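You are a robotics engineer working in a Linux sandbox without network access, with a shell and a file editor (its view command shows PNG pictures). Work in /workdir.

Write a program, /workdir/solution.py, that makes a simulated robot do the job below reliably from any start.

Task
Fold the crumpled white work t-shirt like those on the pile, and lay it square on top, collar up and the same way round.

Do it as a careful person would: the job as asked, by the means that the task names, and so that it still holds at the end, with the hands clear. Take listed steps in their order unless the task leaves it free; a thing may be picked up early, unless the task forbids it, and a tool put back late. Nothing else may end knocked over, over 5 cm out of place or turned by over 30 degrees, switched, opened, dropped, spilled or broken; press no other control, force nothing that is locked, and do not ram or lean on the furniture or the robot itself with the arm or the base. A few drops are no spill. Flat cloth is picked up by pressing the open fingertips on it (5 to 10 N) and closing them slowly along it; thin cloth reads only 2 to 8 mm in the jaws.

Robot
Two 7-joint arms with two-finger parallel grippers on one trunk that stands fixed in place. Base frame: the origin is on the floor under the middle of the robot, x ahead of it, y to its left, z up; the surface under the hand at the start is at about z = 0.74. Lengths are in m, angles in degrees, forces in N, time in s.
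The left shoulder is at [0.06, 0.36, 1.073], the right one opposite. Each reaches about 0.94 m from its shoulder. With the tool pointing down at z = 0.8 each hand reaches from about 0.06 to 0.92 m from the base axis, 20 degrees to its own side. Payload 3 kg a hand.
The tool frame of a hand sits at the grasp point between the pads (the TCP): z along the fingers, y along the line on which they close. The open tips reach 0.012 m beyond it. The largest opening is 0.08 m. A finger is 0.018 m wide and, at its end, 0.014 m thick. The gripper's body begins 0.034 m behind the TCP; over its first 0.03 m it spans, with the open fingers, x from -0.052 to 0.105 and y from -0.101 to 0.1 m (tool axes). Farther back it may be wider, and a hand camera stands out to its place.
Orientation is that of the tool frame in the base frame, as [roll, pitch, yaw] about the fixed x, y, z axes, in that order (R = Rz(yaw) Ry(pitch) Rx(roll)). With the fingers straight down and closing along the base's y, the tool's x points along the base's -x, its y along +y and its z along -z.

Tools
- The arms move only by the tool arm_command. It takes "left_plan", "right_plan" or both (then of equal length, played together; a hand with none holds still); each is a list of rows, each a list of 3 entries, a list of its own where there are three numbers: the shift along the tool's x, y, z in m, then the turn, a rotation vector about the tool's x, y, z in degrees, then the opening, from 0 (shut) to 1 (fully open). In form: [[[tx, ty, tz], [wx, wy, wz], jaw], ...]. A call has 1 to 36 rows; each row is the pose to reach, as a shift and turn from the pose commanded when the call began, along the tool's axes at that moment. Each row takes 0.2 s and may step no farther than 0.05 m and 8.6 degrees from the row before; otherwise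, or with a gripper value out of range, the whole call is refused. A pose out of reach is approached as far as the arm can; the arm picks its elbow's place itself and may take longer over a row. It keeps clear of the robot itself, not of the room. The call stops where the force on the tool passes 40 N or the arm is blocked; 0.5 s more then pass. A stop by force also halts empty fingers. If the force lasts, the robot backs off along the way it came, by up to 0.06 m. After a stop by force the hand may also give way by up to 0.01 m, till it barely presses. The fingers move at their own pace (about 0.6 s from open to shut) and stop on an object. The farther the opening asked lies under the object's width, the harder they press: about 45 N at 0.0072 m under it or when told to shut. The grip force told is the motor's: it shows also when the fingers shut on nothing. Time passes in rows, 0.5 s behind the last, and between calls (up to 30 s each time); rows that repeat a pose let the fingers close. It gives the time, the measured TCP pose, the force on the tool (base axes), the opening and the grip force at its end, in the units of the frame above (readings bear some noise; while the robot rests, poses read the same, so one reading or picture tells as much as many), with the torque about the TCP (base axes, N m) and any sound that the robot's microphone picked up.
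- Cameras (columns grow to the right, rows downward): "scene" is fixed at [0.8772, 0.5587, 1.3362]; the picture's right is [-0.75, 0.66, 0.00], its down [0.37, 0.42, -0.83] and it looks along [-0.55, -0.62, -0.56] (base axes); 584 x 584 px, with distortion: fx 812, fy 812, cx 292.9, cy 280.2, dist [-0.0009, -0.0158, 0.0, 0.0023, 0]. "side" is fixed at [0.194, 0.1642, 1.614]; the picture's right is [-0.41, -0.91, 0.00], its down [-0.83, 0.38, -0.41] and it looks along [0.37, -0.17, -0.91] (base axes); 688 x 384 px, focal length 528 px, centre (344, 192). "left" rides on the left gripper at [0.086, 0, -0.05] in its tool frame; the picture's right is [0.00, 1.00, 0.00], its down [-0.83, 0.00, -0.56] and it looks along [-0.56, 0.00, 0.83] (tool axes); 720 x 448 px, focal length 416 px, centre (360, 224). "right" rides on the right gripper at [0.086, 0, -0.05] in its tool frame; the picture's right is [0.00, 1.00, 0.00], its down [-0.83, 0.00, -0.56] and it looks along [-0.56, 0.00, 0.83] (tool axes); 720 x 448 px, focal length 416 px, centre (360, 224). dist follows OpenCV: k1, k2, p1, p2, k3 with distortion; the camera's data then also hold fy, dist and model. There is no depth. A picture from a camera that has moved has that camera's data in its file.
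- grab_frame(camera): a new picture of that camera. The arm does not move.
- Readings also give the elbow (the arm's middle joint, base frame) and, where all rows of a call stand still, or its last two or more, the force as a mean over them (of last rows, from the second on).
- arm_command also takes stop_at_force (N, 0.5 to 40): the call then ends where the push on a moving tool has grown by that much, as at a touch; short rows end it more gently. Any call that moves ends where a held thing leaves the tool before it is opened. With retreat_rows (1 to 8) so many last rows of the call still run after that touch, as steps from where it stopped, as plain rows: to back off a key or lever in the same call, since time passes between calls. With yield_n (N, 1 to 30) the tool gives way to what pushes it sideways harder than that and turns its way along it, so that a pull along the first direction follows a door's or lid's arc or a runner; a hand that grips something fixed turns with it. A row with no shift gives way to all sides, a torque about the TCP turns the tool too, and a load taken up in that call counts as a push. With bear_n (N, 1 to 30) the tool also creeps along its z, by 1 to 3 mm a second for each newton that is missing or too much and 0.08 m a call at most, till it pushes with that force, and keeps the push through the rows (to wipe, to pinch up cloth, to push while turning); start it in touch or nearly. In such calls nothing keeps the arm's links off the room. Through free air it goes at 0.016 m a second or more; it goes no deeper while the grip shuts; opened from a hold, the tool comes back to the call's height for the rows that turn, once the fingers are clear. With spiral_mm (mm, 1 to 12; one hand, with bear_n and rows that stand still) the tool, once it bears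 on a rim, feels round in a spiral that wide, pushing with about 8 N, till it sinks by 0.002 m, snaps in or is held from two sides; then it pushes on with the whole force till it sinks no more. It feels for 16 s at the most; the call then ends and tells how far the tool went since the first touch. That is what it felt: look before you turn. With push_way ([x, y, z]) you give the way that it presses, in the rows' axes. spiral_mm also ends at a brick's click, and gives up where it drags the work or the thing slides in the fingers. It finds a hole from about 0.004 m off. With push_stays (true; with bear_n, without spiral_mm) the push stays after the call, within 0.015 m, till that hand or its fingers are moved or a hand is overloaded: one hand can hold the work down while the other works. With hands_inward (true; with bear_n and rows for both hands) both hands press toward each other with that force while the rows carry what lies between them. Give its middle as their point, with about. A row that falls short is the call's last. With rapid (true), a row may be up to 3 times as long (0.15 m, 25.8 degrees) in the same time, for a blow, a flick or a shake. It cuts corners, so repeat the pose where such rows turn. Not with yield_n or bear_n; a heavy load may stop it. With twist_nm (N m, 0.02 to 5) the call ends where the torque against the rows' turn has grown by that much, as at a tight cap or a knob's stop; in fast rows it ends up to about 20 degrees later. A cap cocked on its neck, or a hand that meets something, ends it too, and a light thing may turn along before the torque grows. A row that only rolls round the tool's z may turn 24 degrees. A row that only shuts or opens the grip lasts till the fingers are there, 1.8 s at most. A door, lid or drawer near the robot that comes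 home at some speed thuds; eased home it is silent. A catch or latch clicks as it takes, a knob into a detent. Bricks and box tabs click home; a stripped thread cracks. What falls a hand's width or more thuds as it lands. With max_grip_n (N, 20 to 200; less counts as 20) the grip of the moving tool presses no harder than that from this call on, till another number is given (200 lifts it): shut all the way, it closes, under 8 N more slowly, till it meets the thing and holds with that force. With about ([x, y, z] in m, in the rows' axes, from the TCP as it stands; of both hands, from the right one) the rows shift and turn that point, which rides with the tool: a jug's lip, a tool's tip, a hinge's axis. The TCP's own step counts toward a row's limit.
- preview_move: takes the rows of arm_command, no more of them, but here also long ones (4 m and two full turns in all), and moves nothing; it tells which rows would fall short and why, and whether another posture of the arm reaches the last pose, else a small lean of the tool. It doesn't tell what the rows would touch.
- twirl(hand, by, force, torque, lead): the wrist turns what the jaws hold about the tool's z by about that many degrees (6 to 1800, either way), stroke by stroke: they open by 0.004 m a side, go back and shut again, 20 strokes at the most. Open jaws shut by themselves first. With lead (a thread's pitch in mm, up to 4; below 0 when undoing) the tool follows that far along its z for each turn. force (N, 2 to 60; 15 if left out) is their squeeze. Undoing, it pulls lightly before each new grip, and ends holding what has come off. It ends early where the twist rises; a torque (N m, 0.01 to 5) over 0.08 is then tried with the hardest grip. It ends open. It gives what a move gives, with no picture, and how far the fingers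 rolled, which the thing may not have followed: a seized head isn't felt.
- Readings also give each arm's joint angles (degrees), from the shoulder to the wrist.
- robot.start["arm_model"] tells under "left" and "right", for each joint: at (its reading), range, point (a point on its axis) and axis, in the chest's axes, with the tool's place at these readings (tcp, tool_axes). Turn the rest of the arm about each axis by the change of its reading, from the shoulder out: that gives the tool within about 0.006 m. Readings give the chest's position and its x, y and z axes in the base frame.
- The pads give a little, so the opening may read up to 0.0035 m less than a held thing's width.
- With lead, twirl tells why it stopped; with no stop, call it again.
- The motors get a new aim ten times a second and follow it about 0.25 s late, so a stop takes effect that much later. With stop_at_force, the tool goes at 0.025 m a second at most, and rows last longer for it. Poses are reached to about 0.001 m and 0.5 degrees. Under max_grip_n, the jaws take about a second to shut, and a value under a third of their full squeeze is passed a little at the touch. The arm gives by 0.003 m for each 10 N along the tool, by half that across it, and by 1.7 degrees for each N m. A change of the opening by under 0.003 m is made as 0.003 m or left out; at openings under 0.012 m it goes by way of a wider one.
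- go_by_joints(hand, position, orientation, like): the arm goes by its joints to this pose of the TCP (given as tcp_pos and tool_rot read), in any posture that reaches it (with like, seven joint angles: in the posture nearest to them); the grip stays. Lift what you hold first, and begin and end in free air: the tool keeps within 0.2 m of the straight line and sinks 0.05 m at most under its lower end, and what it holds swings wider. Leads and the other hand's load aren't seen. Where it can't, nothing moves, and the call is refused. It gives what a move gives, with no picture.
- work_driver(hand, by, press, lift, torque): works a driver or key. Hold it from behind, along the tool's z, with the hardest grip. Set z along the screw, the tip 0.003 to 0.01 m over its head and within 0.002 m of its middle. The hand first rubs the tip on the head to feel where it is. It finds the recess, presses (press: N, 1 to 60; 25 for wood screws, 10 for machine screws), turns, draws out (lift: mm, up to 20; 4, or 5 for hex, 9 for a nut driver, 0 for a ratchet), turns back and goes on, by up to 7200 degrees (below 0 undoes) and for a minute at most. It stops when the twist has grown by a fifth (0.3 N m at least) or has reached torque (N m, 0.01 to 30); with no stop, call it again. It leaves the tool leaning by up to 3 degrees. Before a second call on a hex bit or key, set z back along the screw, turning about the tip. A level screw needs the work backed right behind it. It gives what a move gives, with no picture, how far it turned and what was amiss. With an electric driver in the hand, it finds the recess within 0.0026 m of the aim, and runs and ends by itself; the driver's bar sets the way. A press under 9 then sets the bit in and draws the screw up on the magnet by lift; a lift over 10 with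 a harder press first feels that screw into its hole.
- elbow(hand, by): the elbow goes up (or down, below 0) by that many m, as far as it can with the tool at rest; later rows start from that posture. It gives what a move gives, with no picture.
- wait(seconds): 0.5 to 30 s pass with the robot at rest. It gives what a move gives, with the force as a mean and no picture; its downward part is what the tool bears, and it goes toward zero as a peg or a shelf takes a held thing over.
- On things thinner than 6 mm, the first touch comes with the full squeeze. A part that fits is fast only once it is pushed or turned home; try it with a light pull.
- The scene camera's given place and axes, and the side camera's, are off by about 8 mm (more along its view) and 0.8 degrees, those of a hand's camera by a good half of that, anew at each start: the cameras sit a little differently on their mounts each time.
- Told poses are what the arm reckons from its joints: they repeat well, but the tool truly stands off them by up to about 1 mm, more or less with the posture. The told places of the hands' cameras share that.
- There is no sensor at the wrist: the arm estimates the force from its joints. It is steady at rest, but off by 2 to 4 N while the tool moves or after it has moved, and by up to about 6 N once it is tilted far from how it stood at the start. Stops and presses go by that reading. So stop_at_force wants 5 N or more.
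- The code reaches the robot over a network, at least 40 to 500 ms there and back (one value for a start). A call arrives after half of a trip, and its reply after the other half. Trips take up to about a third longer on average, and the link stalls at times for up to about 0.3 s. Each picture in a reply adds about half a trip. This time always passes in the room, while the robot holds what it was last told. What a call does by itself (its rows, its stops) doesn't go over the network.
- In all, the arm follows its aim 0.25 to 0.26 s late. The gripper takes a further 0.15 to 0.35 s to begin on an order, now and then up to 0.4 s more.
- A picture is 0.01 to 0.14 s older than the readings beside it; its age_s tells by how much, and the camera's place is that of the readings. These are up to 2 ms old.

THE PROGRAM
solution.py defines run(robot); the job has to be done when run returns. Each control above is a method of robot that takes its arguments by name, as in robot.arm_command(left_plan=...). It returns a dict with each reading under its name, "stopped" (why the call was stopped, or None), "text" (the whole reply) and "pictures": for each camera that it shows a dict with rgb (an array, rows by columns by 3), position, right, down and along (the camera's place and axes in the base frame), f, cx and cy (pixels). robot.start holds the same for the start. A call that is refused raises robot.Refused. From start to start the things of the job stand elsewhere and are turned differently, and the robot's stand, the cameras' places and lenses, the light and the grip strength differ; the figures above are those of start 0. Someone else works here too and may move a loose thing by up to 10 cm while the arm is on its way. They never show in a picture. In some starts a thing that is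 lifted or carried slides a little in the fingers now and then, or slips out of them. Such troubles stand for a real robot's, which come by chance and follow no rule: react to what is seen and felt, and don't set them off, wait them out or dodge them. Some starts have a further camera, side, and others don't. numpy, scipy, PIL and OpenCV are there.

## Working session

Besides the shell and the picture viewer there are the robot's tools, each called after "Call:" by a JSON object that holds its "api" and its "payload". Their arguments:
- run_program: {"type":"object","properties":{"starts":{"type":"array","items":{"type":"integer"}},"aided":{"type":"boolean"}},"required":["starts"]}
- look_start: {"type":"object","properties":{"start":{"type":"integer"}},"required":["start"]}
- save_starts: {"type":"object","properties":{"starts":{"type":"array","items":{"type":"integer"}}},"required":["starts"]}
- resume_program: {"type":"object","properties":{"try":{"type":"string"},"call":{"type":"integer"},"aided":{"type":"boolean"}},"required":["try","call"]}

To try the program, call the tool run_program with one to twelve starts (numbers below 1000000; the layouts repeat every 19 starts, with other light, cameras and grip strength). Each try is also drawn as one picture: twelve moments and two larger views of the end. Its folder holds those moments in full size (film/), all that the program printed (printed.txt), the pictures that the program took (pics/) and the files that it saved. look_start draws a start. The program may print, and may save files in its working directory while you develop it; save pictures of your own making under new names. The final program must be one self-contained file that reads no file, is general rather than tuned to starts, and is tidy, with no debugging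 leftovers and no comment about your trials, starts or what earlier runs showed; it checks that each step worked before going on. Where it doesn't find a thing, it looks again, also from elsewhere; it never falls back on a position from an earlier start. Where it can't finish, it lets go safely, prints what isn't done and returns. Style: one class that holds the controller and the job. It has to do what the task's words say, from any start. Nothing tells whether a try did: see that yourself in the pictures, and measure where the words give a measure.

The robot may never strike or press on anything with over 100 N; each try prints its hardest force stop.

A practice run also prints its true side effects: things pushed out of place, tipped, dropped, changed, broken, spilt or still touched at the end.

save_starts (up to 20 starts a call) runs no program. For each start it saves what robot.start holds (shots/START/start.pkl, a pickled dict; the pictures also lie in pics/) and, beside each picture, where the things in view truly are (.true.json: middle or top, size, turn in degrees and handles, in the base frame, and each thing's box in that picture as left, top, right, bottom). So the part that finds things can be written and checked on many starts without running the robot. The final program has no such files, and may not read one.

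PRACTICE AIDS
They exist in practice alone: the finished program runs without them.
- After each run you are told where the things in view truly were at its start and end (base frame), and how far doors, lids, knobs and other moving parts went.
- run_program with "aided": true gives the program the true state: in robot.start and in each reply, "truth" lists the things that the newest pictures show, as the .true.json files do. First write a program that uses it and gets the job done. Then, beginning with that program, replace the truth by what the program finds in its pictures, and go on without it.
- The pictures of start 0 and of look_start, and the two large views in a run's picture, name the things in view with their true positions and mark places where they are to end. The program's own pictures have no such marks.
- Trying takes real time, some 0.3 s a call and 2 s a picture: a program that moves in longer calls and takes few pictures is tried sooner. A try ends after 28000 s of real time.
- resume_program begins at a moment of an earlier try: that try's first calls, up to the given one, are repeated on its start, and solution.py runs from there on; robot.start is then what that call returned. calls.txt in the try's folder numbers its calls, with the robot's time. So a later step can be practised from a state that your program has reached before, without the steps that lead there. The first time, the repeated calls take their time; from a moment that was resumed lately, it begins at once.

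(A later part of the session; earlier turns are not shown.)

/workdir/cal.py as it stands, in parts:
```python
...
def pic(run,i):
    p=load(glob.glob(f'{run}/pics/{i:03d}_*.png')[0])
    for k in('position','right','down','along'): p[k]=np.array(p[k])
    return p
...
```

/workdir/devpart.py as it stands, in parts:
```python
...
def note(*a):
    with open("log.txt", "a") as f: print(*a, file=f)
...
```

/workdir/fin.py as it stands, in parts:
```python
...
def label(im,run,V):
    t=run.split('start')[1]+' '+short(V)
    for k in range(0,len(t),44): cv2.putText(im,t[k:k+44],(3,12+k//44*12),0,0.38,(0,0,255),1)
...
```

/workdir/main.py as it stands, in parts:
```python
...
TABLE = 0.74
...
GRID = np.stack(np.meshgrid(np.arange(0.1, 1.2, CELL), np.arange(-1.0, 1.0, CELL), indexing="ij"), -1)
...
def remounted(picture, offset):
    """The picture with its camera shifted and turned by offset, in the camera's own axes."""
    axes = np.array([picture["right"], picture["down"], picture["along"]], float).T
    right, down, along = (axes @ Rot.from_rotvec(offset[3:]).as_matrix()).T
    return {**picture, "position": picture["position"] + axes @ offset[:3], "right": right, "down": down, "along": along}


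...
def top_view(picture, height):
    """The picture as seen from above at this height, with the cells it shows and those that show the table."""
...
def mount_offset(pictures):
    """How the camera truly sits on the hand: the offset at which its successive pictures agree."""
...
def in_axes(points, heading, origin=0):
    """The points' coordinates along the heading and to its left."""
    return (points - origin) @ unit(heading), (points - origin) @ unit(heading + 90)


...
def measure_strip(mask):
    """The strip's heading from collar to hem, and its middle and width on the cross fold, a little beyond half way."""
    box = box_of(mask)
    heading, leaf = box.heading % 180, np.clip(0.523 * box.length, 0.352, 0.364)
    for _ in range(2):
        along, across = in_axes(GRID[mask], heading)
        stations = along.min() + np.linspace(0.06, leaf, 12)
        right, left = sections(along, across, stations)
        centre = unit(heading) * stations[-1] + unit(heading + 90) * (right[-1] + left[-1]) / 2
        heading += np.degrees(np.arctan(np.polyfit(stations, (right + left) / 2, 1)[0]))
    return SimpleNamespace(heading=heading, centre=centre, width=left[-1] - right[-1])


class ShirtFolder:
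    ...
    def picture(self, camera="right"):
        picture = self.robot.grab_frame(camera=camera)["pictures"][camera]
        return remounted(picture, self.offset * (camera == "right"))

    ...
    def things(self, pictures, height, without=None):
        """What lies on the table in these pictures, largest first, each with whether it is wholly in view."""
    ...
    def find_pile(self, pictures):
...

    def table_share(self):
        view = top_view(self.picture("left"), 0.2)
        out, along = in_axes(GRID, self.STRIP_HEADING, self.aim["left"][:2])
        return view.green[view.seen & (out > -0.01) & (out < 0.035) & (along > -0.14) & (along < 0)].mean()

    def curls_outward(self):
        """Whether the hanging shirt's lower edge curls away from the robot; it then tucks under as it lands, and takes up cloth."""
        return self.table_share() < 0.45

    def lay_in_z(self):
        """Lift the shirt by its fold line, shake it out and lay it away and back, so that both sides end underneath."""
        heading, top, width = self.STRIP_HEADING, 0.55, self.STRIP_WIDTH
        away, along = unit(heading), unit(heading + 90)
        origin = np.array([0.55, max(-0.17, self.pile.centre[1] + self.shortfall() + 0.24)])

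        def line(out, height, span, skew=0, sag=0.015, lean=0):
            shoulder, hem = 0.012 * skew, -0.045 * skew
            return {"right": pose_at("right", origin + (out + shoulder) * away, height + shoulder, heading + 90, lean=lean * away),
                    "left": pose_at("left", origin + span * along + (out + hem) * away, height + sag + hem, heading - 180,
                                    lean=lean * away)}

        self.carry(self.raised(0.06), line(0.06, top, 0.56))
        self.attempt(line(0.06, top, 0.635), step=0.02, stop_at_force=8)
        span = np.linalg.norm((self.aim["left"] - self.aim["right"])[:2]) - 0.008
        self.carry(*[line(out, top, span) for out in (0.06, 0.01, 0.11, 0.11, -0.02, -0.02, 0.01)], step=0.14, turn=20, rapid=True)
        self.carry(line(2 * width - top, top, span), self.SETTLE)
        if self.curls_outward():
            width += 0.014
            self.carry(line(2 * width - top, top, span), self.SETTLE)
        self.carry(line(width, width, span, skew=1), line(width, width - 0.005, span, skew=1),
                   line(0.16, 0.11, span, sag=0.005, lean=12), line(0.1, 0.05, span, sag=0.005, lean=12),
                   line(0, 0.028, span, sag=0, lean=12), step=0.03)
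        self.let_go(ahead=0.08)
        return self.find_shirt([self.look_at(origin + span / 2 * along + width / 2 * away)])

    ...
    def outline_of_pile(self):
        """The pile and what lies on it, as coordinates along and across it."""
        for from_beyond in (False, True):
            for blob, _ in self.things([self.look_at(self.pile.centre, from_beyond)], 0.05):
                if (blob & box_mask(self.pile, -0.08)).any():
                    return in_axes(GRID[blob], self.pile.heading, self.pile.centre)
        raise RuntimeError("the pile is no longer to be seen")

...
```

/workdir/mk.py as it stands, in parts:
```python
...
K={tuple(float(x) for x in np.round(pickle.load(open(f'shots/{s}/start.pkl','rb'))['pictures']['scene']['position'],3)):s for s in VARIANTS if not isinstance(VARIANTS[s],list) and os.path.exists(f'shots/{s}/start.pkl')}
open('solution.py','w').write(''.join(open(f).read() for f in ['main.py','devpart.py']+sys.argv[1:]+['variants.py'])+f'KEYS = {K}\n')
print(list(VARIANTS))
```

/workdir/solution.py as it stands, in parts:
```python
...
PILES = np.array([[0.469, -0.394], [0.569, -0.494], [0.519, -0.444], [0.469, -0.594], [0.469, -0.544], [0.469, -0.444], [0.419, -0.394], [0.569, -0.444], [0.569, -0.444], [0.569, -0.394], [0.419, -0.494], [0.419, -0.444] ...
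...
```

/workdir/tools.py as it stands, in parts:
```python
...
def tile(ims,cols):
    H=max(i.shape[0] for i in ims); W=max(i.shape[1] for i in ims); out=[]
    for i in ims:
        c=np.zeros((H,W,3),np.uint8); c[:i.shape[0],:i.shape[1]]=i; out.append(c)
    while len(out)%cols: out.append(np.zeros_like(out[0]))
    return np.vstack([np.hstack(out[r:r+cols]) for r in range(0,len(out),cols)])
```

View /workdir/v/f.jpg

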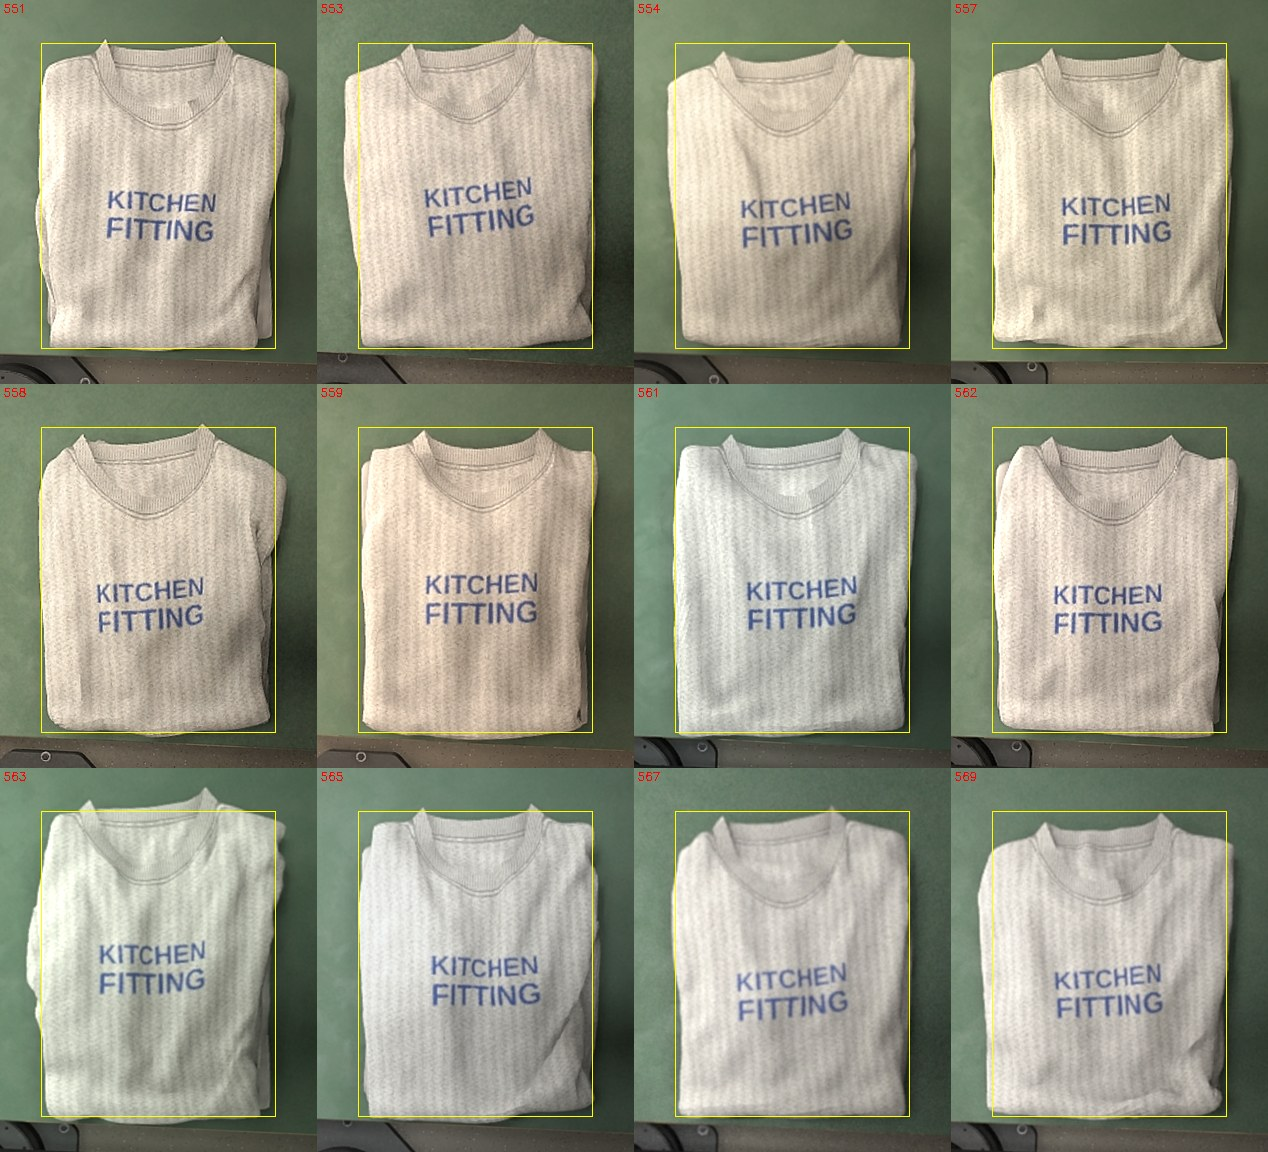

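View /workdir/v/s.jpg

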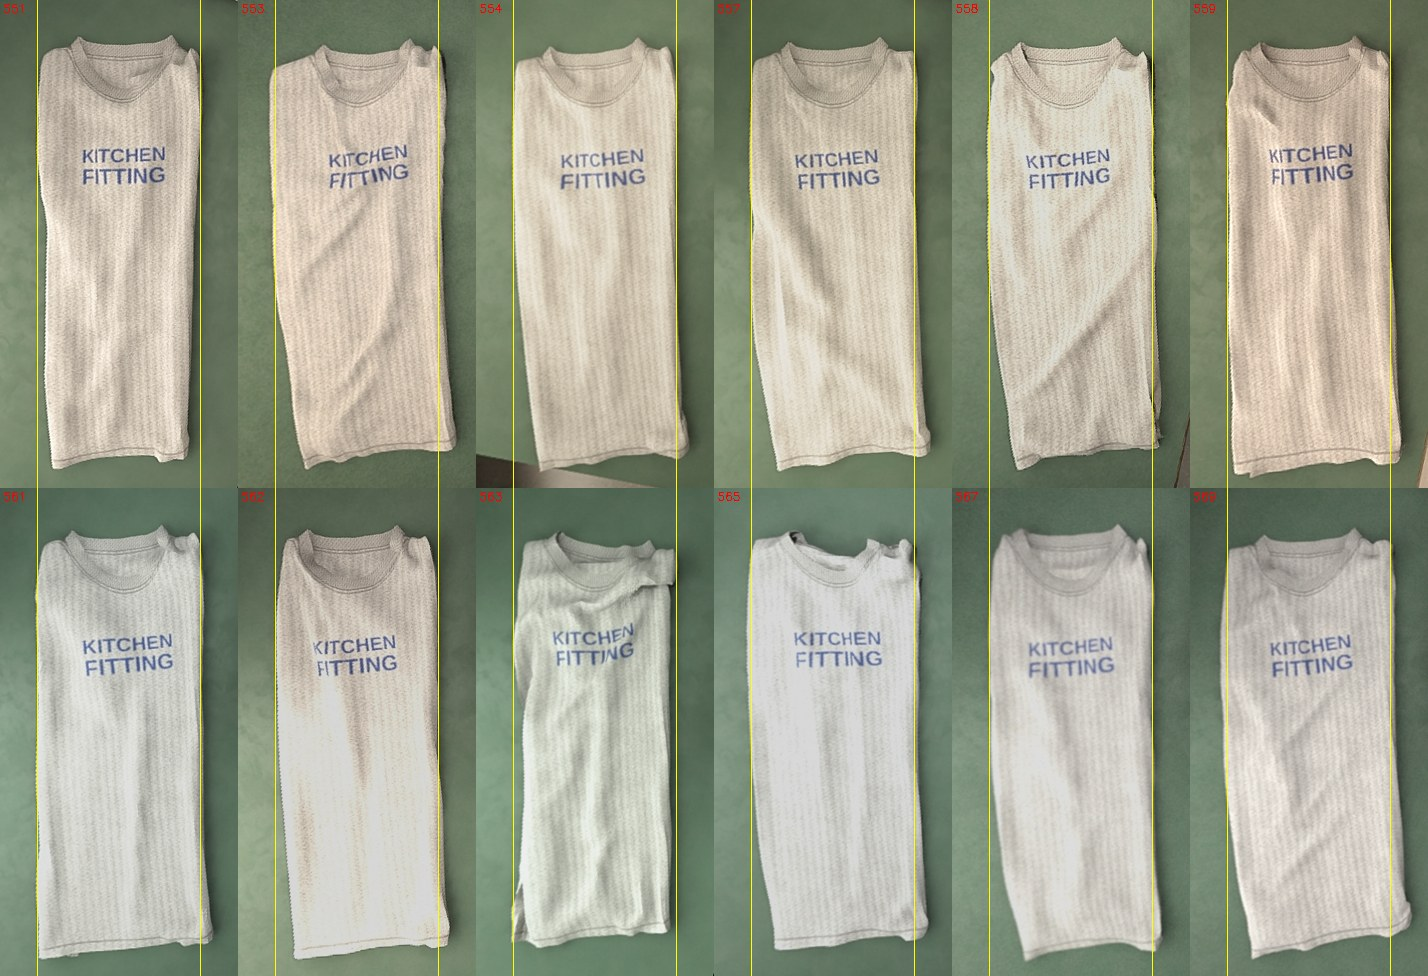

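```bash
cd /workdir && cat > corr2.py <<'EOF'
import glob,re,sys,numpy as np
rows=[]
for run in sorted(sum([glob.glob(f'runs/{r}_*') for r in sys.argv[1:]],[])):
    try: T=open(run+'/log.txt').read()
    except: continue
    L=T.split('\n')
    g=[l for l in L if 'pinch<grip_side' in l and 'w=0.00' in l]; t=[l for l in L if 'lay_in_z' in l and l.startswith('[')]; s=[l for l in L if l.startswith('STRIP')]
    if not(g and len(t)>2 and s): continue
    wg=lambda l:np.array(re.findall(r'w=([\d.]+) g=([\d.]+)',l),float)
    P=[np.array(eval(x)) for x in re.findall(r'\| [lr] (\[.*?\])',t[1])]
    S=[float(x) for x in s[0].split(']')[1].split()]
    sh=re.findall(r'SHARE (.*)',T); comp=0.014 if sh and float(sh[0])<0.45 else 0
    V=re.search(r'VARIANT \d+ (.*)',T)[1]
    a=wg(t[2]); rows.append((run[5:],a[0,0]*1000,a[0,1],a[1,0]*1000,a[1,1],np.linalg.norm((P[0]-P[1])[:2]),S[0],S[1]-comp,S[2],V[:30]))
rows.sort(key=lambda r:r[1]+0.06*r[2])
for r in rows: print('%s hem %.1f %4.1f sh %.1f %4.1f span %.3f hd %.1f W %.3f L %.3f %s'%r)
EOF
python3 corr2.py 027 036 037 048
```

```text
048_start563 hem 3.0  8.3 sh 6.5 15.3 span 0.608 hd 105.6 W 0.238 L 0.669 {}
037_start278 hem 3.4  5.2 sh 5.0  4.2 span 0.634 hd 100.6 W 0.259 L 0.692 {}
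037_start268 hem 3.5  5.9 sh 4.3 10.1 span 0.633 hd 101.8 W 0.229 L 0.690 {}
027_start231 hem 3.8  5.6 sh 4.3  9.2 span 0.634 hd 102.6 W 0.254 L 0.696 {}
037_start484 hem 3.8  7.6 sh 4.5 23.9 span 0.631 hd 100.0 W 0.266 L 0.698 {}
037_start522 hem 3.8  8.9 sh 4.2 29.0 span 0.633 hd 103.2 W 0.240 L 0.701 {}
037_start276 hem 3.7 11.4 sh 3.9 35.9 span 0.633 hd 100.9 W 0.265 L 0.697 {}
037_start305 hem 3.9  9.0 sh 4.2 28.0 span 0.633 hd 101.6 W 0.259 L 0.691 {}
027_start240 hem 3.8 10.7 sh 5.1 27.7 span 0.602 hd 100.7 W 0.257 L 0.686 {}
027_start230 hem 3.6 15.5 sh 4.0 42.0 span 0.631 hd 100.4 W 0.271 L 0.688 {}
037_start282 hem 4.0  9.0 sh 4.0 30.7 span 0.631 hd 101.2 W 0.261 L 0.694 {}
048_start561 hem 3.8 12.6 sh 3.8 36.5 span 0.632 hd 102.1 W 0.257 L 0.692 {}
048_start551 hem 2.8 29.6 sh 4.2 29.7 span 0.632 hd 105.8 W 0.238 L 0.700 {}
048_start567 hem 3.3 21.4 sh 4.4 21.1 span 0.633 hd 100.5 W 0.263 L 0.698 {}
027_start232 hem 4.2  6.5 sh 4.2 29.2 span 0.632 hd 99.8 W 0.267 L 0.691 {}
027_start233 hem 3.2 23.9 sh 4.9 23.9 span 0.619 hd 100.8 W 0.244 L 0.684 {}
048_start569 hem 4.2  7.4 sh 4.2 24.3 span 0.631 hd 101.8 W 0.266 L 0.684 {}
036_start332 hem 3.1 27.6 sh 4.1 28.0 span 0.630 hd 101.4 W 0.250 L 0.705 {'REACH_SLACK': 0.025}
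048_start559 hem 4.2  9.4 sh 3.9 29.0 span 0.634 hd 101.5 W 0.251 L 0.704 {}
037_start274 hem 4.4  6.3 sh 3.7 23.8 span 0.632 hd 104.2 W 0.248 L 0.685 {}
027_start234 hem 3.4 23.1 sh 4.9 23.5 span 0.632 hd 100.0 W 0.250 L 0.690 {}
036_start446 hem 3.2 27.1 sh 3.2 27.3 span 0.634 hd 98.8 W 0.278 L 0.710 {'REACH_SLACK': 0.0}
048_start557 hem 3.2 27.3 sh 3.8 37.1 span 0.630 hd 99.8 W 0.271 L 0.690 {}
037_start270 hem 3.5 22.4 sh 4.6 22.8 span 0.632 hd 102.4 W 0.261 L 0.687 {}
036_start275 hem 3.4 24.8 sh 2.3  9.3 span 0.635 hd 98.7 W 0.253 L 0.691 {'REACH_SLACK': 0.0}
048_start554 hem 3.2 28.8 sh 3.8 28.7 span 0.632 hd 100.7 W 0.259 L 0.688 {}
048_start553 hem 3.4 27.0 sh 3.9 26.6 span 0.631 hd 102.6 W 0.262 L 0.686 {}
037_start503 hem 3.8 21.4 sh 4.3 21.2 span 0.631 hd 101.2 W 0.258 L 0.699 {}
036_start294 hem 2.9 38.4 sh 3.8 38.5 span 0.631 hd 100.3 W 0.264 L 0.692 {'REACH_SLACK': 0.025}
036_start465 hem 3.7 25.7 sh 3.3  5.9 span 0.634 hd 98.7 W 0.258 L 0.703 {'REACH_SLACK': 0.0}
027_start228 hem 3.6 27.6 sh 4.2 26.4 span 0.631 hd 100.3 W 0.262 L 0.695 {}
037_start273 hem 3.2 34.6 sh 4.0 35.5 span 0.632 hd 101.8 W 0.270 L 0.695 {}
027_start229 hem 3.1 36.5 sh 3.4 36.7 span 0.632 hd 102.6 W 0.259 L 0.696 {}
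048_start558 hem 4.5 13.3 sh 4.0 41.0 span 0.630 hd 101.6 W 0.271 L 0.692 {}
036_start389 hem 3.5 30.0 sh 4.3 29.5 span 0.630 hd 99.1 W 0.262 L 0.705 {'REACH_SLACK': 0.025}
027_start238 hem 3.5 30.6 sh 4.4 31.0 span 0.632 hd 102.8 W 0.259 L 0.688 {}
036_start427 hem 3.5 31.8 sh 2.6  8.0 span 0.635 hd 99.9 W 0.236 L 0.693 {'REACH_SLACK': 0.0}
048_start562 hem 3.9 26.0 sh 4.5 26.1 span 0.631 hd 100.4 W 0.256 L 0.691 {}
048_start565 hem 3.8 28.8 sh 4.6 28.8 span 0.603 hd 101.0 W 0.256 L 0.673 {}
027_start237 hem 3.1 41.3 sh 3.9 42.3 span 0.630 hd 102.0 W 0.262 L 0.697 {}
037_start286 hem 3.7 34.2 sh 3.5 26.2 span 0.635 hd 101.4 W 0.261 L 0.701 {}
027_start244 hem 3.6 37.5 sh 4.0 37.1 span 0.631 hd 100.2 W 0.265 L 0.692 {}
036_start313 hem 3.8 36.7 sh 4.0 36.0 span 0.624 hd 102.8 W 0.267 L 0.696 {'REACH_SLACK': 0.025}
036_start408 hem 3.6 40.7 sh 3.7 13.4 span 0.634 hd 100.5 W 0.263 L 0.708 {'REACH_SLACK': 0.0}
036_start370 hem 3.8 38.4 sh 2.3  8.8 span 0.634 hd 101.7 W 0.228 L 0.694 {'REACH_SLACK': 0.0}
027_start235 hem 4.3 40.3 sh 4.3 25.9 span 0.631 hd 101.3 W 0.257 L 0.685 {}
```

```bash
cd /workdir && cp main.py dev/main_048.py && python3 - <<'EOF'
s=open('main.py').read()
def rep(a,b):
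    global s
    assert s.count(a)==1,a
    s=s.replace(a,b)
rep('''    def table_share(self):
        view = top_view(self.picture("left"), 0.2)
        out, along = in_axes(GRID, self.STRIP_HEADING, self.aim["left"][:2])
        return view.green[view.seen & (out > -0.01) & (out < 0.035) & (along > -0.14) & (along < 0)].mean()

    def curls_outward(self):
        """Whether the hanging shirt's lower edge curls away from the robot; it then tucks under as it lands, and takes up cloth."""
        return self.table_share() < 0.45
''','''    def curls_outward(self):
        """Whether the hanging shirt's lower edge curls away from the robot; it then tucks under as it lands, and takes up cloth."""
        view = top_view(self.picture("left"), 0.2)
        out, along = in_axes(GRID, self.STRIP_HEADING, self.aim["left"][:2])
        below = view.seen & (out > -0.01) & (out < 0.035) & (along > -0.14) & (along < 0)
        return (view.green & below).sum() < 0.1 * below.sum()
''')
rep('width += 0.014','width += 0.016')
rep('np.clip(0.523 * box.length, 0.352, 0.364)','np.clip(box.length - 0.33, 0.345, 0.364)')
open('main.py','w').write(s)
d=open('devpart.py').read()
d=d.replace('''    def table_share(self):
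        x = super().table_share(); note("SHARE", round(float(x), 2)); return x
''','''    def curls_outward(self):
        x = super().curls_outward(); note("CURL", x); return x
''')
open('devpart.py','w').write(d)
EOF
python3 -m pyflakes main.py 2>/dev/null; awk 'length>135' main.py; cat fin2.py; ls runs/048_start551 runs/048_start551/pics | tr '\n' ' '; cat runs/048_start551/pics/022_left.json
```

```text
            return {"right": np.array([*(touch + travel * push), TABLE + height, pile.heading - 90 * way, *(self.PUSH_LEAN * push), 1])}
import sys,glob,re,numpy as np,cv2,tools
from fin import *
def shots(run):
    m,V,S,L=info(run); A=[]; 
    lines=L.split('\n')
    for k,l in enumerate(lines):
        if l.startswith('   pic'):
            a=re.match(r'   AT (\[.*?\]) (\S+)',lines[k+1]); A.append((np.array(eval(a[1])),float(a[2])) if a else None)
    return m,V,[(t,c,i,a) for (t,c,i),a in zip(S,A)],L
def view(run,i,m,at,res=0.00115):
    p=remount(pic(run,i),m); c,h=at; u=np.array([np.cos(np.radians(h)),np.sin(np.radians(h))]); v=np.array([-u[1],u[0]])
    a,b=np.meshgrid(np.arange(0.235,-0.225,-res),np.arange(0.19,-0.19,-res),indexing='ij'); im=warp(p,c+a[...,None]*u+b[...,None]*v,0.79)
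    cv2.rectangle(im,(int((0.19-0.14)/res),int((0.235-0.183)/res)),(int((0.19+0.14)/res),int((0.235+0.183)/res)),(0,255,255),1); return im
if __name__=='__main__':
    rn,tag,ks=sys.argv[1:4]; ims=[]
    for run in [f'runs/{rn}_start{s}' for s in sys.argv[4:]] or sorted(glob.glob(f'runs/{rn}_*'),key=lambda r:int(r.split('start')[1])):
        m,V,S,L=shots(run); S=[s for s in S if re.search(tag,s[0]) and s[1]=='right']
        for k in eval(f'[{ks}]'):
            if -len(S)<=k<len(S): im=view(run,S[k][2],m,S[k][3],float(__import__('os').environ.get('RES',0.00115))); label(im,run,V); ims.append(im)
    cv2.imwrite('v/o.jpg',tools.tile(ims,int(__import__('os').environ.get('COLS',4))),[1,88])
runs/048_start551: calls.txt film film.png log.txt pics printed.txt solution.py  runs/048_start551/pics: 000_left.json 000_left.png 000_right.json 000_right.png 000_scene.json 000_scene.png 000_side.json 000_side.png 002_right.json 002_right.png 004_right.json 004_right.png 007_right.json 007_right.png 009_right.json 009_right.png 010_left.json 010_left.png 022_left.json 022_left.png 027_right.json 027_right.png 030_right.json 030_right.png 037_right.json 037_right.png 040_left.json 040_left.png 041_right.json 041_right.png 056_right.json 056_right.png 063_right.json 063_right.png {"position": [0.483, 0.4817, 1.3556], "right": [0.2117, -0.9774, 0.0007], "down": [-0.8092, -0.175, 0.5609], "along": [-0.548, -0.1194, -0.8279], "f": 416.3, "cx": 360.0, "cy": 224.0, "age_s": 0.113}
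```

```bash
cd /workdir && python3 - <<'EOF'
s=open('main.py').read()
a='''            return {"right": np.array([*(touch + travel * push), TABLE + height, pile.heading - 90 * way, *(self.PUSH_LEAN * push), 1])}
'''
b='''            return {"right": np.r_[touch + travel * push, TABLE + height, pile.heading - 90 * way, self.PUSH_LEAN * push, 1]}
'''
assert a in s
open('main.py','w').write(s.replace(a,b))
EOF
cat > fc.py <<'EOF'
"""fc.py RUN...: finals of clean builds, against the pile as it was seen just before the cross fold; second sheet: at the very end, against the true pile"""
import sys,glob,numpy as np,cv2,tools,main as M
from cal import pic
from fin2 import view,label,PILES
class R: start={h+k:v for h in M.HANDS for k,v in (('_grip_width',.08),('_tcp_pos',[0,0,0]),('_tool_rot',[180,0,180]))}
def P(run,i): p=pic(run,i); p['position']=np.array(p['position']); return p
ims=[];ends=[]
for run in sum([sorted(glob.glob(f'runs/{r}_*'),key=lambda r:int(r.split('start')[1])) for r in sys.argv[1:]],[]):
    ids=lambda c:sorted(int(p.split('/')[-1][:3]) for p in glob.glob(f'{run}/pics/*_{c}.png') if '/000_' not in p)
    r,l=ids('right'),ids('left'); off=M.mount_offset([P(run,i) for i in r[:3]]); G=lambda i:M.remounted(P(run,i),off)
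    d=M.ShirtFolder(R); d.things([G(i) for i in r[:3]],0.005)
    before=[i for i in r if i<l[-1]][-1]; after=[i for i in r if i>l[-1]+1]
    try:
        d.look_at=lambda *a,**k:G(before); d.find_pile([G(before)]); d.look_at=lambda *a,**k:G(after[0]); a,c=d.outline_of_pile()
        im=view(run,after[0],off,(d.pile.centre,d.pile.heading),0.0012); label(im,run,''); ims.append(im)
        print(run[5:],'along %.3f %.3f across %.3f %.3f  size %.3f x %.3f'%(a.min(),a.max(),c.min(),c.max(),np.ptp(a),np.ptp(c)))
    except Exception as e: print(run,e)
    im=view(run,r[-1],off,(PILES[int(run.split('start')[1])%19],1),0.0012); label(im,run,''); ends.append(im)
cv2.imwrite('v/f.jpg',tools.tile(ims,4),[1,88]); cv2.imwrite('v/e.jpg',tools.tile(ends,4),[1,88])
EOF
cp main.py solution.py && python3 -c "import ast;ast.parse(open('solution.py').read())" && timeout 400 python3 fc.py 048
```

```text
048_start551 along -0.187 0.191 across -0.156 0.149  size 0.377 x 0.305
048_start553 along -0.185 0.206 across -0.146 0.160  size 0.391 x 0.305
048_start554 along -0.185 0.186 across -0.148 0.151  size 0.370 x 0.299
048_start557 along -0.183 0.183 across -0.148 0.144  size 0.366 x 0.292
048_start558 along -0.189 0.186 across -0.152 0.145  size 0.375 x 0.297
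048_start559 along -0.203 0.181 across -0.146 0.143  size 0.383 x 0.289
048_start561 along -0.200 0.181 across -0.149 0.151  size 0.381 x 0.300
048_start562 along -0.190 0.172 across -0.155 0.140  size 0.363 x 0.295
048_start563 along -0.200 0.211 across -0.152 0.159  size 0.411 x 0.311
048_start565 along -0.196 0.190 across -0.150 0.141  size 0.386 x 0.291
048_start567 along -0.186 0.189 across -0.143 0.147  size 0.375 x 0.290
048_start569 along -0.188 0.180 across -0.150 0.159  size 0.368 x 0.309
```

Call:
{"api": "run_program", "payload": {"starts": [570,571,572,574,575,577,579,581,583,585,587,588]}}

```text
start 570: the program ran to its end; ended at 111 s after 49 calls; force stops 0; side effects: none; picture: runs/049_start570/film.png
truly, at the start (base frame, m): white work t-shirt middle [0.578, 0.126, 0.752], its own corners (two of the hem, then the upper outer ends) [[0.347, 0.364, 0.742], [0.322, -0.059, 0.742], [0.681, -0.191, 0.757], [0.73, 0.374, 0.741]], the middle of its top edge [0.73, 0.104, 0.745], 55% lying open; folded white t-shirt middle [0.469, -0.394, 0.769], turned -89.0 degrees; folded white t-shirt middle [0.486, -0.389, 0.749], turned -91.0 degrees
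truly, at the end (base frame, m): white work t-shirt middle [0.442, -0.403, 0.794], its own corners (two of the hem, then the upper outer ends) [[0.56, -0.362, 0.789], [0.548, -0.424, 0.797], [0.559, -0.36, 0.794], [0.519, -0.378, 0.784]], the middle of its top edge [0.633, -0.399, 0.781], 29% lying open
Done: laying the shirt neatly on the pile.
Done: leaving the pile in its place.

start 571: the program ran to its end; ended at 124 s after 52 calls; force stops 0; side effects: none; picture: runs/049_start571/film.png
truly, at the start (base frame, m): white work t-shirt middle [0.666, 0.025, 0.752], its own corners (two of the hem, then the upper outer ends) [[0.43, 0.259, 0.742], [0.413, -0.166, 0.742], [0.774, -0.291, 0.757], [0.813, 0.275, 0.741]], the middle of its top edge [0.819, 0.006, 0.745], 55% lying open; folded white t-shirt middle [0.569, -0.494, 0.769], turned -89.0 degrees; folded white t-shirt middle [0.586, -0.489, 0.749], turned -91.0 degrees
truly, at the end (base frame, m): white work t-shirt middle [0.559, -0.499, 0.793], its own corners (two of the hem, then the upper outer ends) [[0.679, -0.435, 0.789], [0.665, -0.537, 0.787], [0.679, -0.47, 0.788], [0.639, -0.431, 0.793]], the middle of its top edge [0.745, -0.495, 0.781], 29% lying open
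Done: laying the shirt neatly on the pile.
Done: leaving the pile in its place.

start 572: the program ran to its end; ended at 118 s after 49 calls; force stops 0; side effects: none; picture: runs/049_start572/film.png
truly, at the start (base frame, m): white work t-shirt middle [0.604, 0.107, 0.752], its own corners (two of the hem, then the upper outer ends) [[0.34, 0.31, 0.742], [0.377, -0.113, 0.742], [0.751, -0.192, 0.757], [0.718, 0.374, 0.741]], the middle of its top edge [0.757, 0.107, 0.745], 55% lying open; folded white t-shirt middle [0.519, -0.444, 0.769], turned -89.0 degrees; folded white t-shirt middle [0.536, -0.439, 0.749], turned -91.0 degrees
truly, at the end (base frame, m): white work t-shirt middle [0.507, -0.447, 0.794], its own corners (two of the hem, then the upper outer ends) [[0.643, -0.387, 0.782], [0.618, -0.48, 0.783], [0.645, -0.405, 0.788], [0.574, -0.41, 0.788]], the middle of its top edge [0.695, -0.401, 0.781], 29% lying open
Done: laying the shirt neatly on the pile.
Done: leaving the pile in its place.

start 574: the program ran to its end; ended at 132 s after 49 calls; force stops 0; side effects: none; picture: runs/049_start574/film.png
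truly, at the start (base frame, m): white work t-shirt middle [0.546, -0.019, 0.752], its own corners (two of the hem, then the upper outer ends) [[0.286, 0.188, 0.742], [0.315, -0.236, 0.742], [0.687, -0.32, 0.757], [0.664, 0.246, 0.741]], the middle of its top edge [0.699, -0.022, 0.745], 55% lying open; folded white t-shirt middle [0.469, -0.544, 0.769], turned -89.0 degrees; folded white t-shirt middle [0.486, -0.539, 0.749], turned -91.0 degrees
truly, at the end (base frame, m): white work t-shirt middle [0.449, -0.551, 0.794], its own corners (two of the hem, then the upper outer ends) [[0.574, -0.509, 0.785], [0.558, -0.593, 0.794], [0.569, -0.497, 0.792], [0.513, -0.502, 0.792]], the middle of its top edge [0.642, -0.527, 0.781], 29% lying open
Done: laying the shirt neatly on the pile.
Done: leaving the pile in its place.

start 575: the program ran to its end; ended at 113 s after 49 calls; force stops 0; side effects: none; picture: runs/049_start575/film.png
truly, at the start (base frame, m): white work t-shirt middle [0.554, 0.088, 0.752], its own corners (two of the hem, then the upper outer ends) [[0.28, 0.275, 0.742], [0.34, -0.145, 0.742], [0.718, -0.202, 0.757], [0.653, 0.361, 0.741]], the middle of its top edge [0.707, 0.097, 0.745], 55% lying open; folded white t-shirt middle [0.469, -0.444, 0.769], turned -89.0 degrees; folded white t-shirt middle [0.486, -0.439, 0.749], turned -91.0 degrees
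truly, at the end (base frame, m): white work t-shirt middle [0.445, -0.452, 0.793], its own corners (two of the hem, then the upper outer ends) [[0.579, -0.404, 0.786], [0.571, -0.479, 0.781], [0.566, -0.429, 0.786], [0.525, -0.385, 0.793]], the middle of its top edge [0.634, -0.444, 0.781], 29% lying open
Done: laying the shirt neatly on the pile.
Done: leaving the pile in its place.

start 577: the program ran to its end; ended at 123 s after 49 calls; force stops 0; side effects: none; picture: runs/049_start577/film.png
truly, at the start (base frame, m): white work t-shirt middle [0.649, 0.069, 0.752], its own corners (two of the hem, then the upper outer ends) [[0.398, 0.289, 0.742], [0.407, -0.136, 0.742], [0.776, -0.239, 0.757], [0.78, 0.328, 0.741]], the middle of its top edge [0.802, 0.059, 0.746], 55% lying open; folded white t-shirt middle [0.569, -0.444, 0.769], turned -89.0 degrees; folded white t-shirt middle [0.586, -0.439, 0.749], turned -91.0 degrees
truly, at the end (base frame, m): white work t-shirt middle [0.559, -0.449, 0.794], its own corners (two of the hem, then the upper outer ends) [[0.685, -0.391, 0.785], [0.682, -0.485, 0.79], [0.665, -0.41, 0.788], [0.622, -0.383, 0.796]], the middle of its top edge [0.747, -0.432, 0.781], 28% lying open
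Done: laying the shirt neatly on the pile.
Done: leaving the pile in its place.

start 579: the program ran to its end; ended at 123 s after 50 calls; force stops 0; side effects: none; picture: runs/049_start579/film.png
truly, at the start (base frame, m): white work t-shirt middle [0.695, 0.155, 0.752], its own corners (two of the hem, then the upper outer ends) [[0.432, 0.358, 0.742], [0.467, -0.065, 0.742], [0.841, -0.144, 0.757], [0.81, 0.421, 0.741]], the middle of its top edge [0.849, 0.154, 0.745], 55% lying open; folded white t-shirt middle [0.569, -0.394, 0.769], turned -89.0 degrees; folded white t-shirt middle [0.586, -0.389, 0.749], turned -91.0 degrees
truly, at the end (base frame, m): white work t-shirt middle [0.553, -0.404, 0.793], its own corners (two of the hem, then the upper outer ends) [[0.675, -0.329, 0.787], [0.67, -0.433, 0.789], [0.644, -0.354, 0.8], [0.621, -0.369, 0.791]], the middle of its top edge [0.736, -0.394, 0.781], 29% lying open
Done: laying the shirt neatly on the pile.
Done: leaving the pile in its place.

start 581: the program ran to its end; ended at 131 s after 49 calls; force stops 0; side effects: none; picture: runs/049_start581/film.png
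truly, at the start (base frame, m): white work t-shirt middle [0.535, 0.09, 0.752], its own corners (two of the hem, then the upper outer ends) [[0.256, 0.272, 0.742], [0.325, -0.147, 0.742], [0.704, -0.197, 0.757], [0.628, 0.365, 0.741]], the middle of its top edge [0.688, 0.103, 0.746], 55% lying open; folded white t-shirt middle [0.419, -0.444, 0.769], turned -89.0 degrees; folded white t-shirt middle [0.436, -0.439, 0.749], turned -91.0 degrees
truly, at the end (base frame, m): white work t-shirt middle [0.399, -0.45, 0.793], its own corners (two of the hem, then the upper outer ends) [[0.528, -0.389, 0.8], [0.519, -0.472, 0.79], [0.519, -0.382, 0.805], [0.466, -0.452, 0.784]], the middle of its top edge [0.581, -0.426, 0.781], 26% lying open
Done: laying the shirt neatly on the pile.
Done: leaving the pile in its place.

start 583: the program ran to its end; ended at 113 s after 49 calls; force stops 0; side effects: none; picture: runs/049_start583/film.png
truly, at the start (base frame, m): white work t-shirt middle [0.577, 0.044, 0.752], its own corners (two of the hem, then the upper outer ends) [[0.359, 0.297, 0.742], [0.309, -0.125, 0.742], [0.659, -0.278, 0.757], [0.742, 0.282, 0.741]], the middle of its top edge [0.727, 0.013, 0.746], 55% lying open
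truly, at the end (base frame, m): white work t-shirt middle [0.454, -0.502, 0.794], its own corners (two of the hem, then the upper outer ends) [[0.58, -0.435, 0.791], [0.557, -0.524, 0.789], [0.582, -0.484, 0.79], [0.538, -0.41, 0.794]], the middle of its top edge [0.636, -0.495, 0.781], 28% lying open
Done: laying the shirt neatly on the pile.
Done: leaving the pile in its place.

start 585: the program ran to its end; ended at 120 s after 49 calls; force stops 0; side effects: none; picture: runs/049_start585/film.png
truly, at the start (base frame, m): white work t-shirt middle [0.571, 0.104, 0.752], its own corners (two of the hem, then the upper outer ends) [[0.292, 0.285, 0.742], [0.361, -0.134, 0.742], [0.74, -0.182, 0.757], [0.663, 0.379, 0.741]], the middle of its top edge [0.724, 0.116, 0.746], 55% lying open; folded white t-shirt middle [0.469, -0.444, 0.769], turned -89.0 degrees; folded white t-shirt middle [0.486, -0.439, 0.749], turned -91.0 degrees
truly, at the end (base frame, m): white work t-shirt middle [0.452, -0.45, 0.794], its own corners (two of the hem, then the upper outer ends) [[0.589, -0.37, 0.781], [0.563, -0.491, 0.786], [0.581, -0.43, 0.789], [0.532, -0.401, 0.787]], the middle of its top edge [0.633, -0.419, 0.786], 28% lying open
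Done: laying the shirt neatly on the pile.
Done: leaving the pile in its place.

start 587: the program ran to its end; ended at 124 s after 49 calls; force stops 0; side effects: none; picture: runs/049_start587/film.png
truly, at the start (base frame, m): white work t-shirt middle [0.567, 0.066, 0.752], its own corners (two of the hem, then the upper outer ends) [[0.336, 0.305, 0.742], [0.309, -0.119, 0.742], [0.668, -0.251, 0.757], [0.719, 0.313, 0.741]], the middle of its top edge [0.718, 0.043, 0.746], 55% lying open; folded white t-shirt middle [0.469, -0.494, 0.769], turned -89.0 degrees; folded white t-shirt middle [0.486, -0.489, 0.749], turned -91.0 degrees
truly, at the end (base frame, m): white work t-shirt middle [0.451, -0.499, 0.793], its own corners (two of the hem, then the upper outer ends) [[0.586, -0.43, 0.785], [0.556, -0.505, 0.793], [0.568, -0.463, 0.787], [0.534, -0.45, 0.787]], the middle of its top edge [0.648, -0.494, 0.781], 29% lying open
Done: laying the shirt neatly on the pile.
Done: leaving the pile in its place.

start 588: the program ran to its end; ended at 118 s after 53 calls; force stops 0; side effects: none; picture: runs/049_start588/film.png
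truly, at the start (base frame, m): white work t-shirt middle [0.507, 0.079, 0.752], its own corners (two of the hem, then the upper outer ends) [[0.273, 0.315, 0.742], [0.252, -0.109, 0.742], [0.612, -0.237, 0.757], [0.657, 0.328, 0.741]], the middle of its top edge [0.66, 0.058, 0.746], 55% lying open; folded white t-shirt middle [0.419, -0.444, 0.769], turned -89.0 degrees; folded white t-shirt middle [0.436, -0.439, 0.749], turned -91.0 degrees
truly, at the end (base frame, m): white work t-shirt middle [0.393, -0.463, 0.792], its own corners (two of the hem, then the upper outer ends) [[0.527, -0.345, 0.784], [0.49, -0.479, 0.788], [0.516, -0.431, 0.786], [0.472, -0.406, 0.795]], the middle of its top edge [0.58, -0.463, 0.781], 30% lying open
Not done: laying the shirt neatly on the pile (the shirt stands out 2.9 cm beyond the pile).
Done: leaving the pile in its place.
```

```bash
cd /workdir; timeout 500 python3 fc.py 049
```

```text
049_start570 along -0.192 0.179 across -0.153 0.151  size 0.371 x 0.304
049_start571 along -0.192 0.190 across -0.150 0.148  size 0.382 x 0.298
049_start572 along -0.198 0.203 across -0.136 0.157  size 0.401 x 0.293
049_start574 along -0.188 0.189 across -0.141 0.153  size 0.377 x 0.293
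049_start575 along -0.191 0.182 across -0.152 0.158  size 0.373 x 0.310
049_start577 along -0.184 0.189 across -0.141 0.150  size 0.372 x 0.291
049_start579 along -0.188 0.182 across -0.152 0.151  size 0.370 x 0.303
049_start581 along -0.185 0.183 across -0.139 0.137  size 0.368 x 0.276
049_start583 along -0.188 0.183 across -0.155 0.142  size 0.371 x 0.297
049_start585 along -0.187 0.190 across -0.150 0.141  size 0.377 x 0.291
049_start587 along -0.189 0.192 across -0.157 0.149  size 0.381 x 0.305
049_start588 along -0.206 0.176 across -0.168 0.151  size 0.382 x 0.319
```

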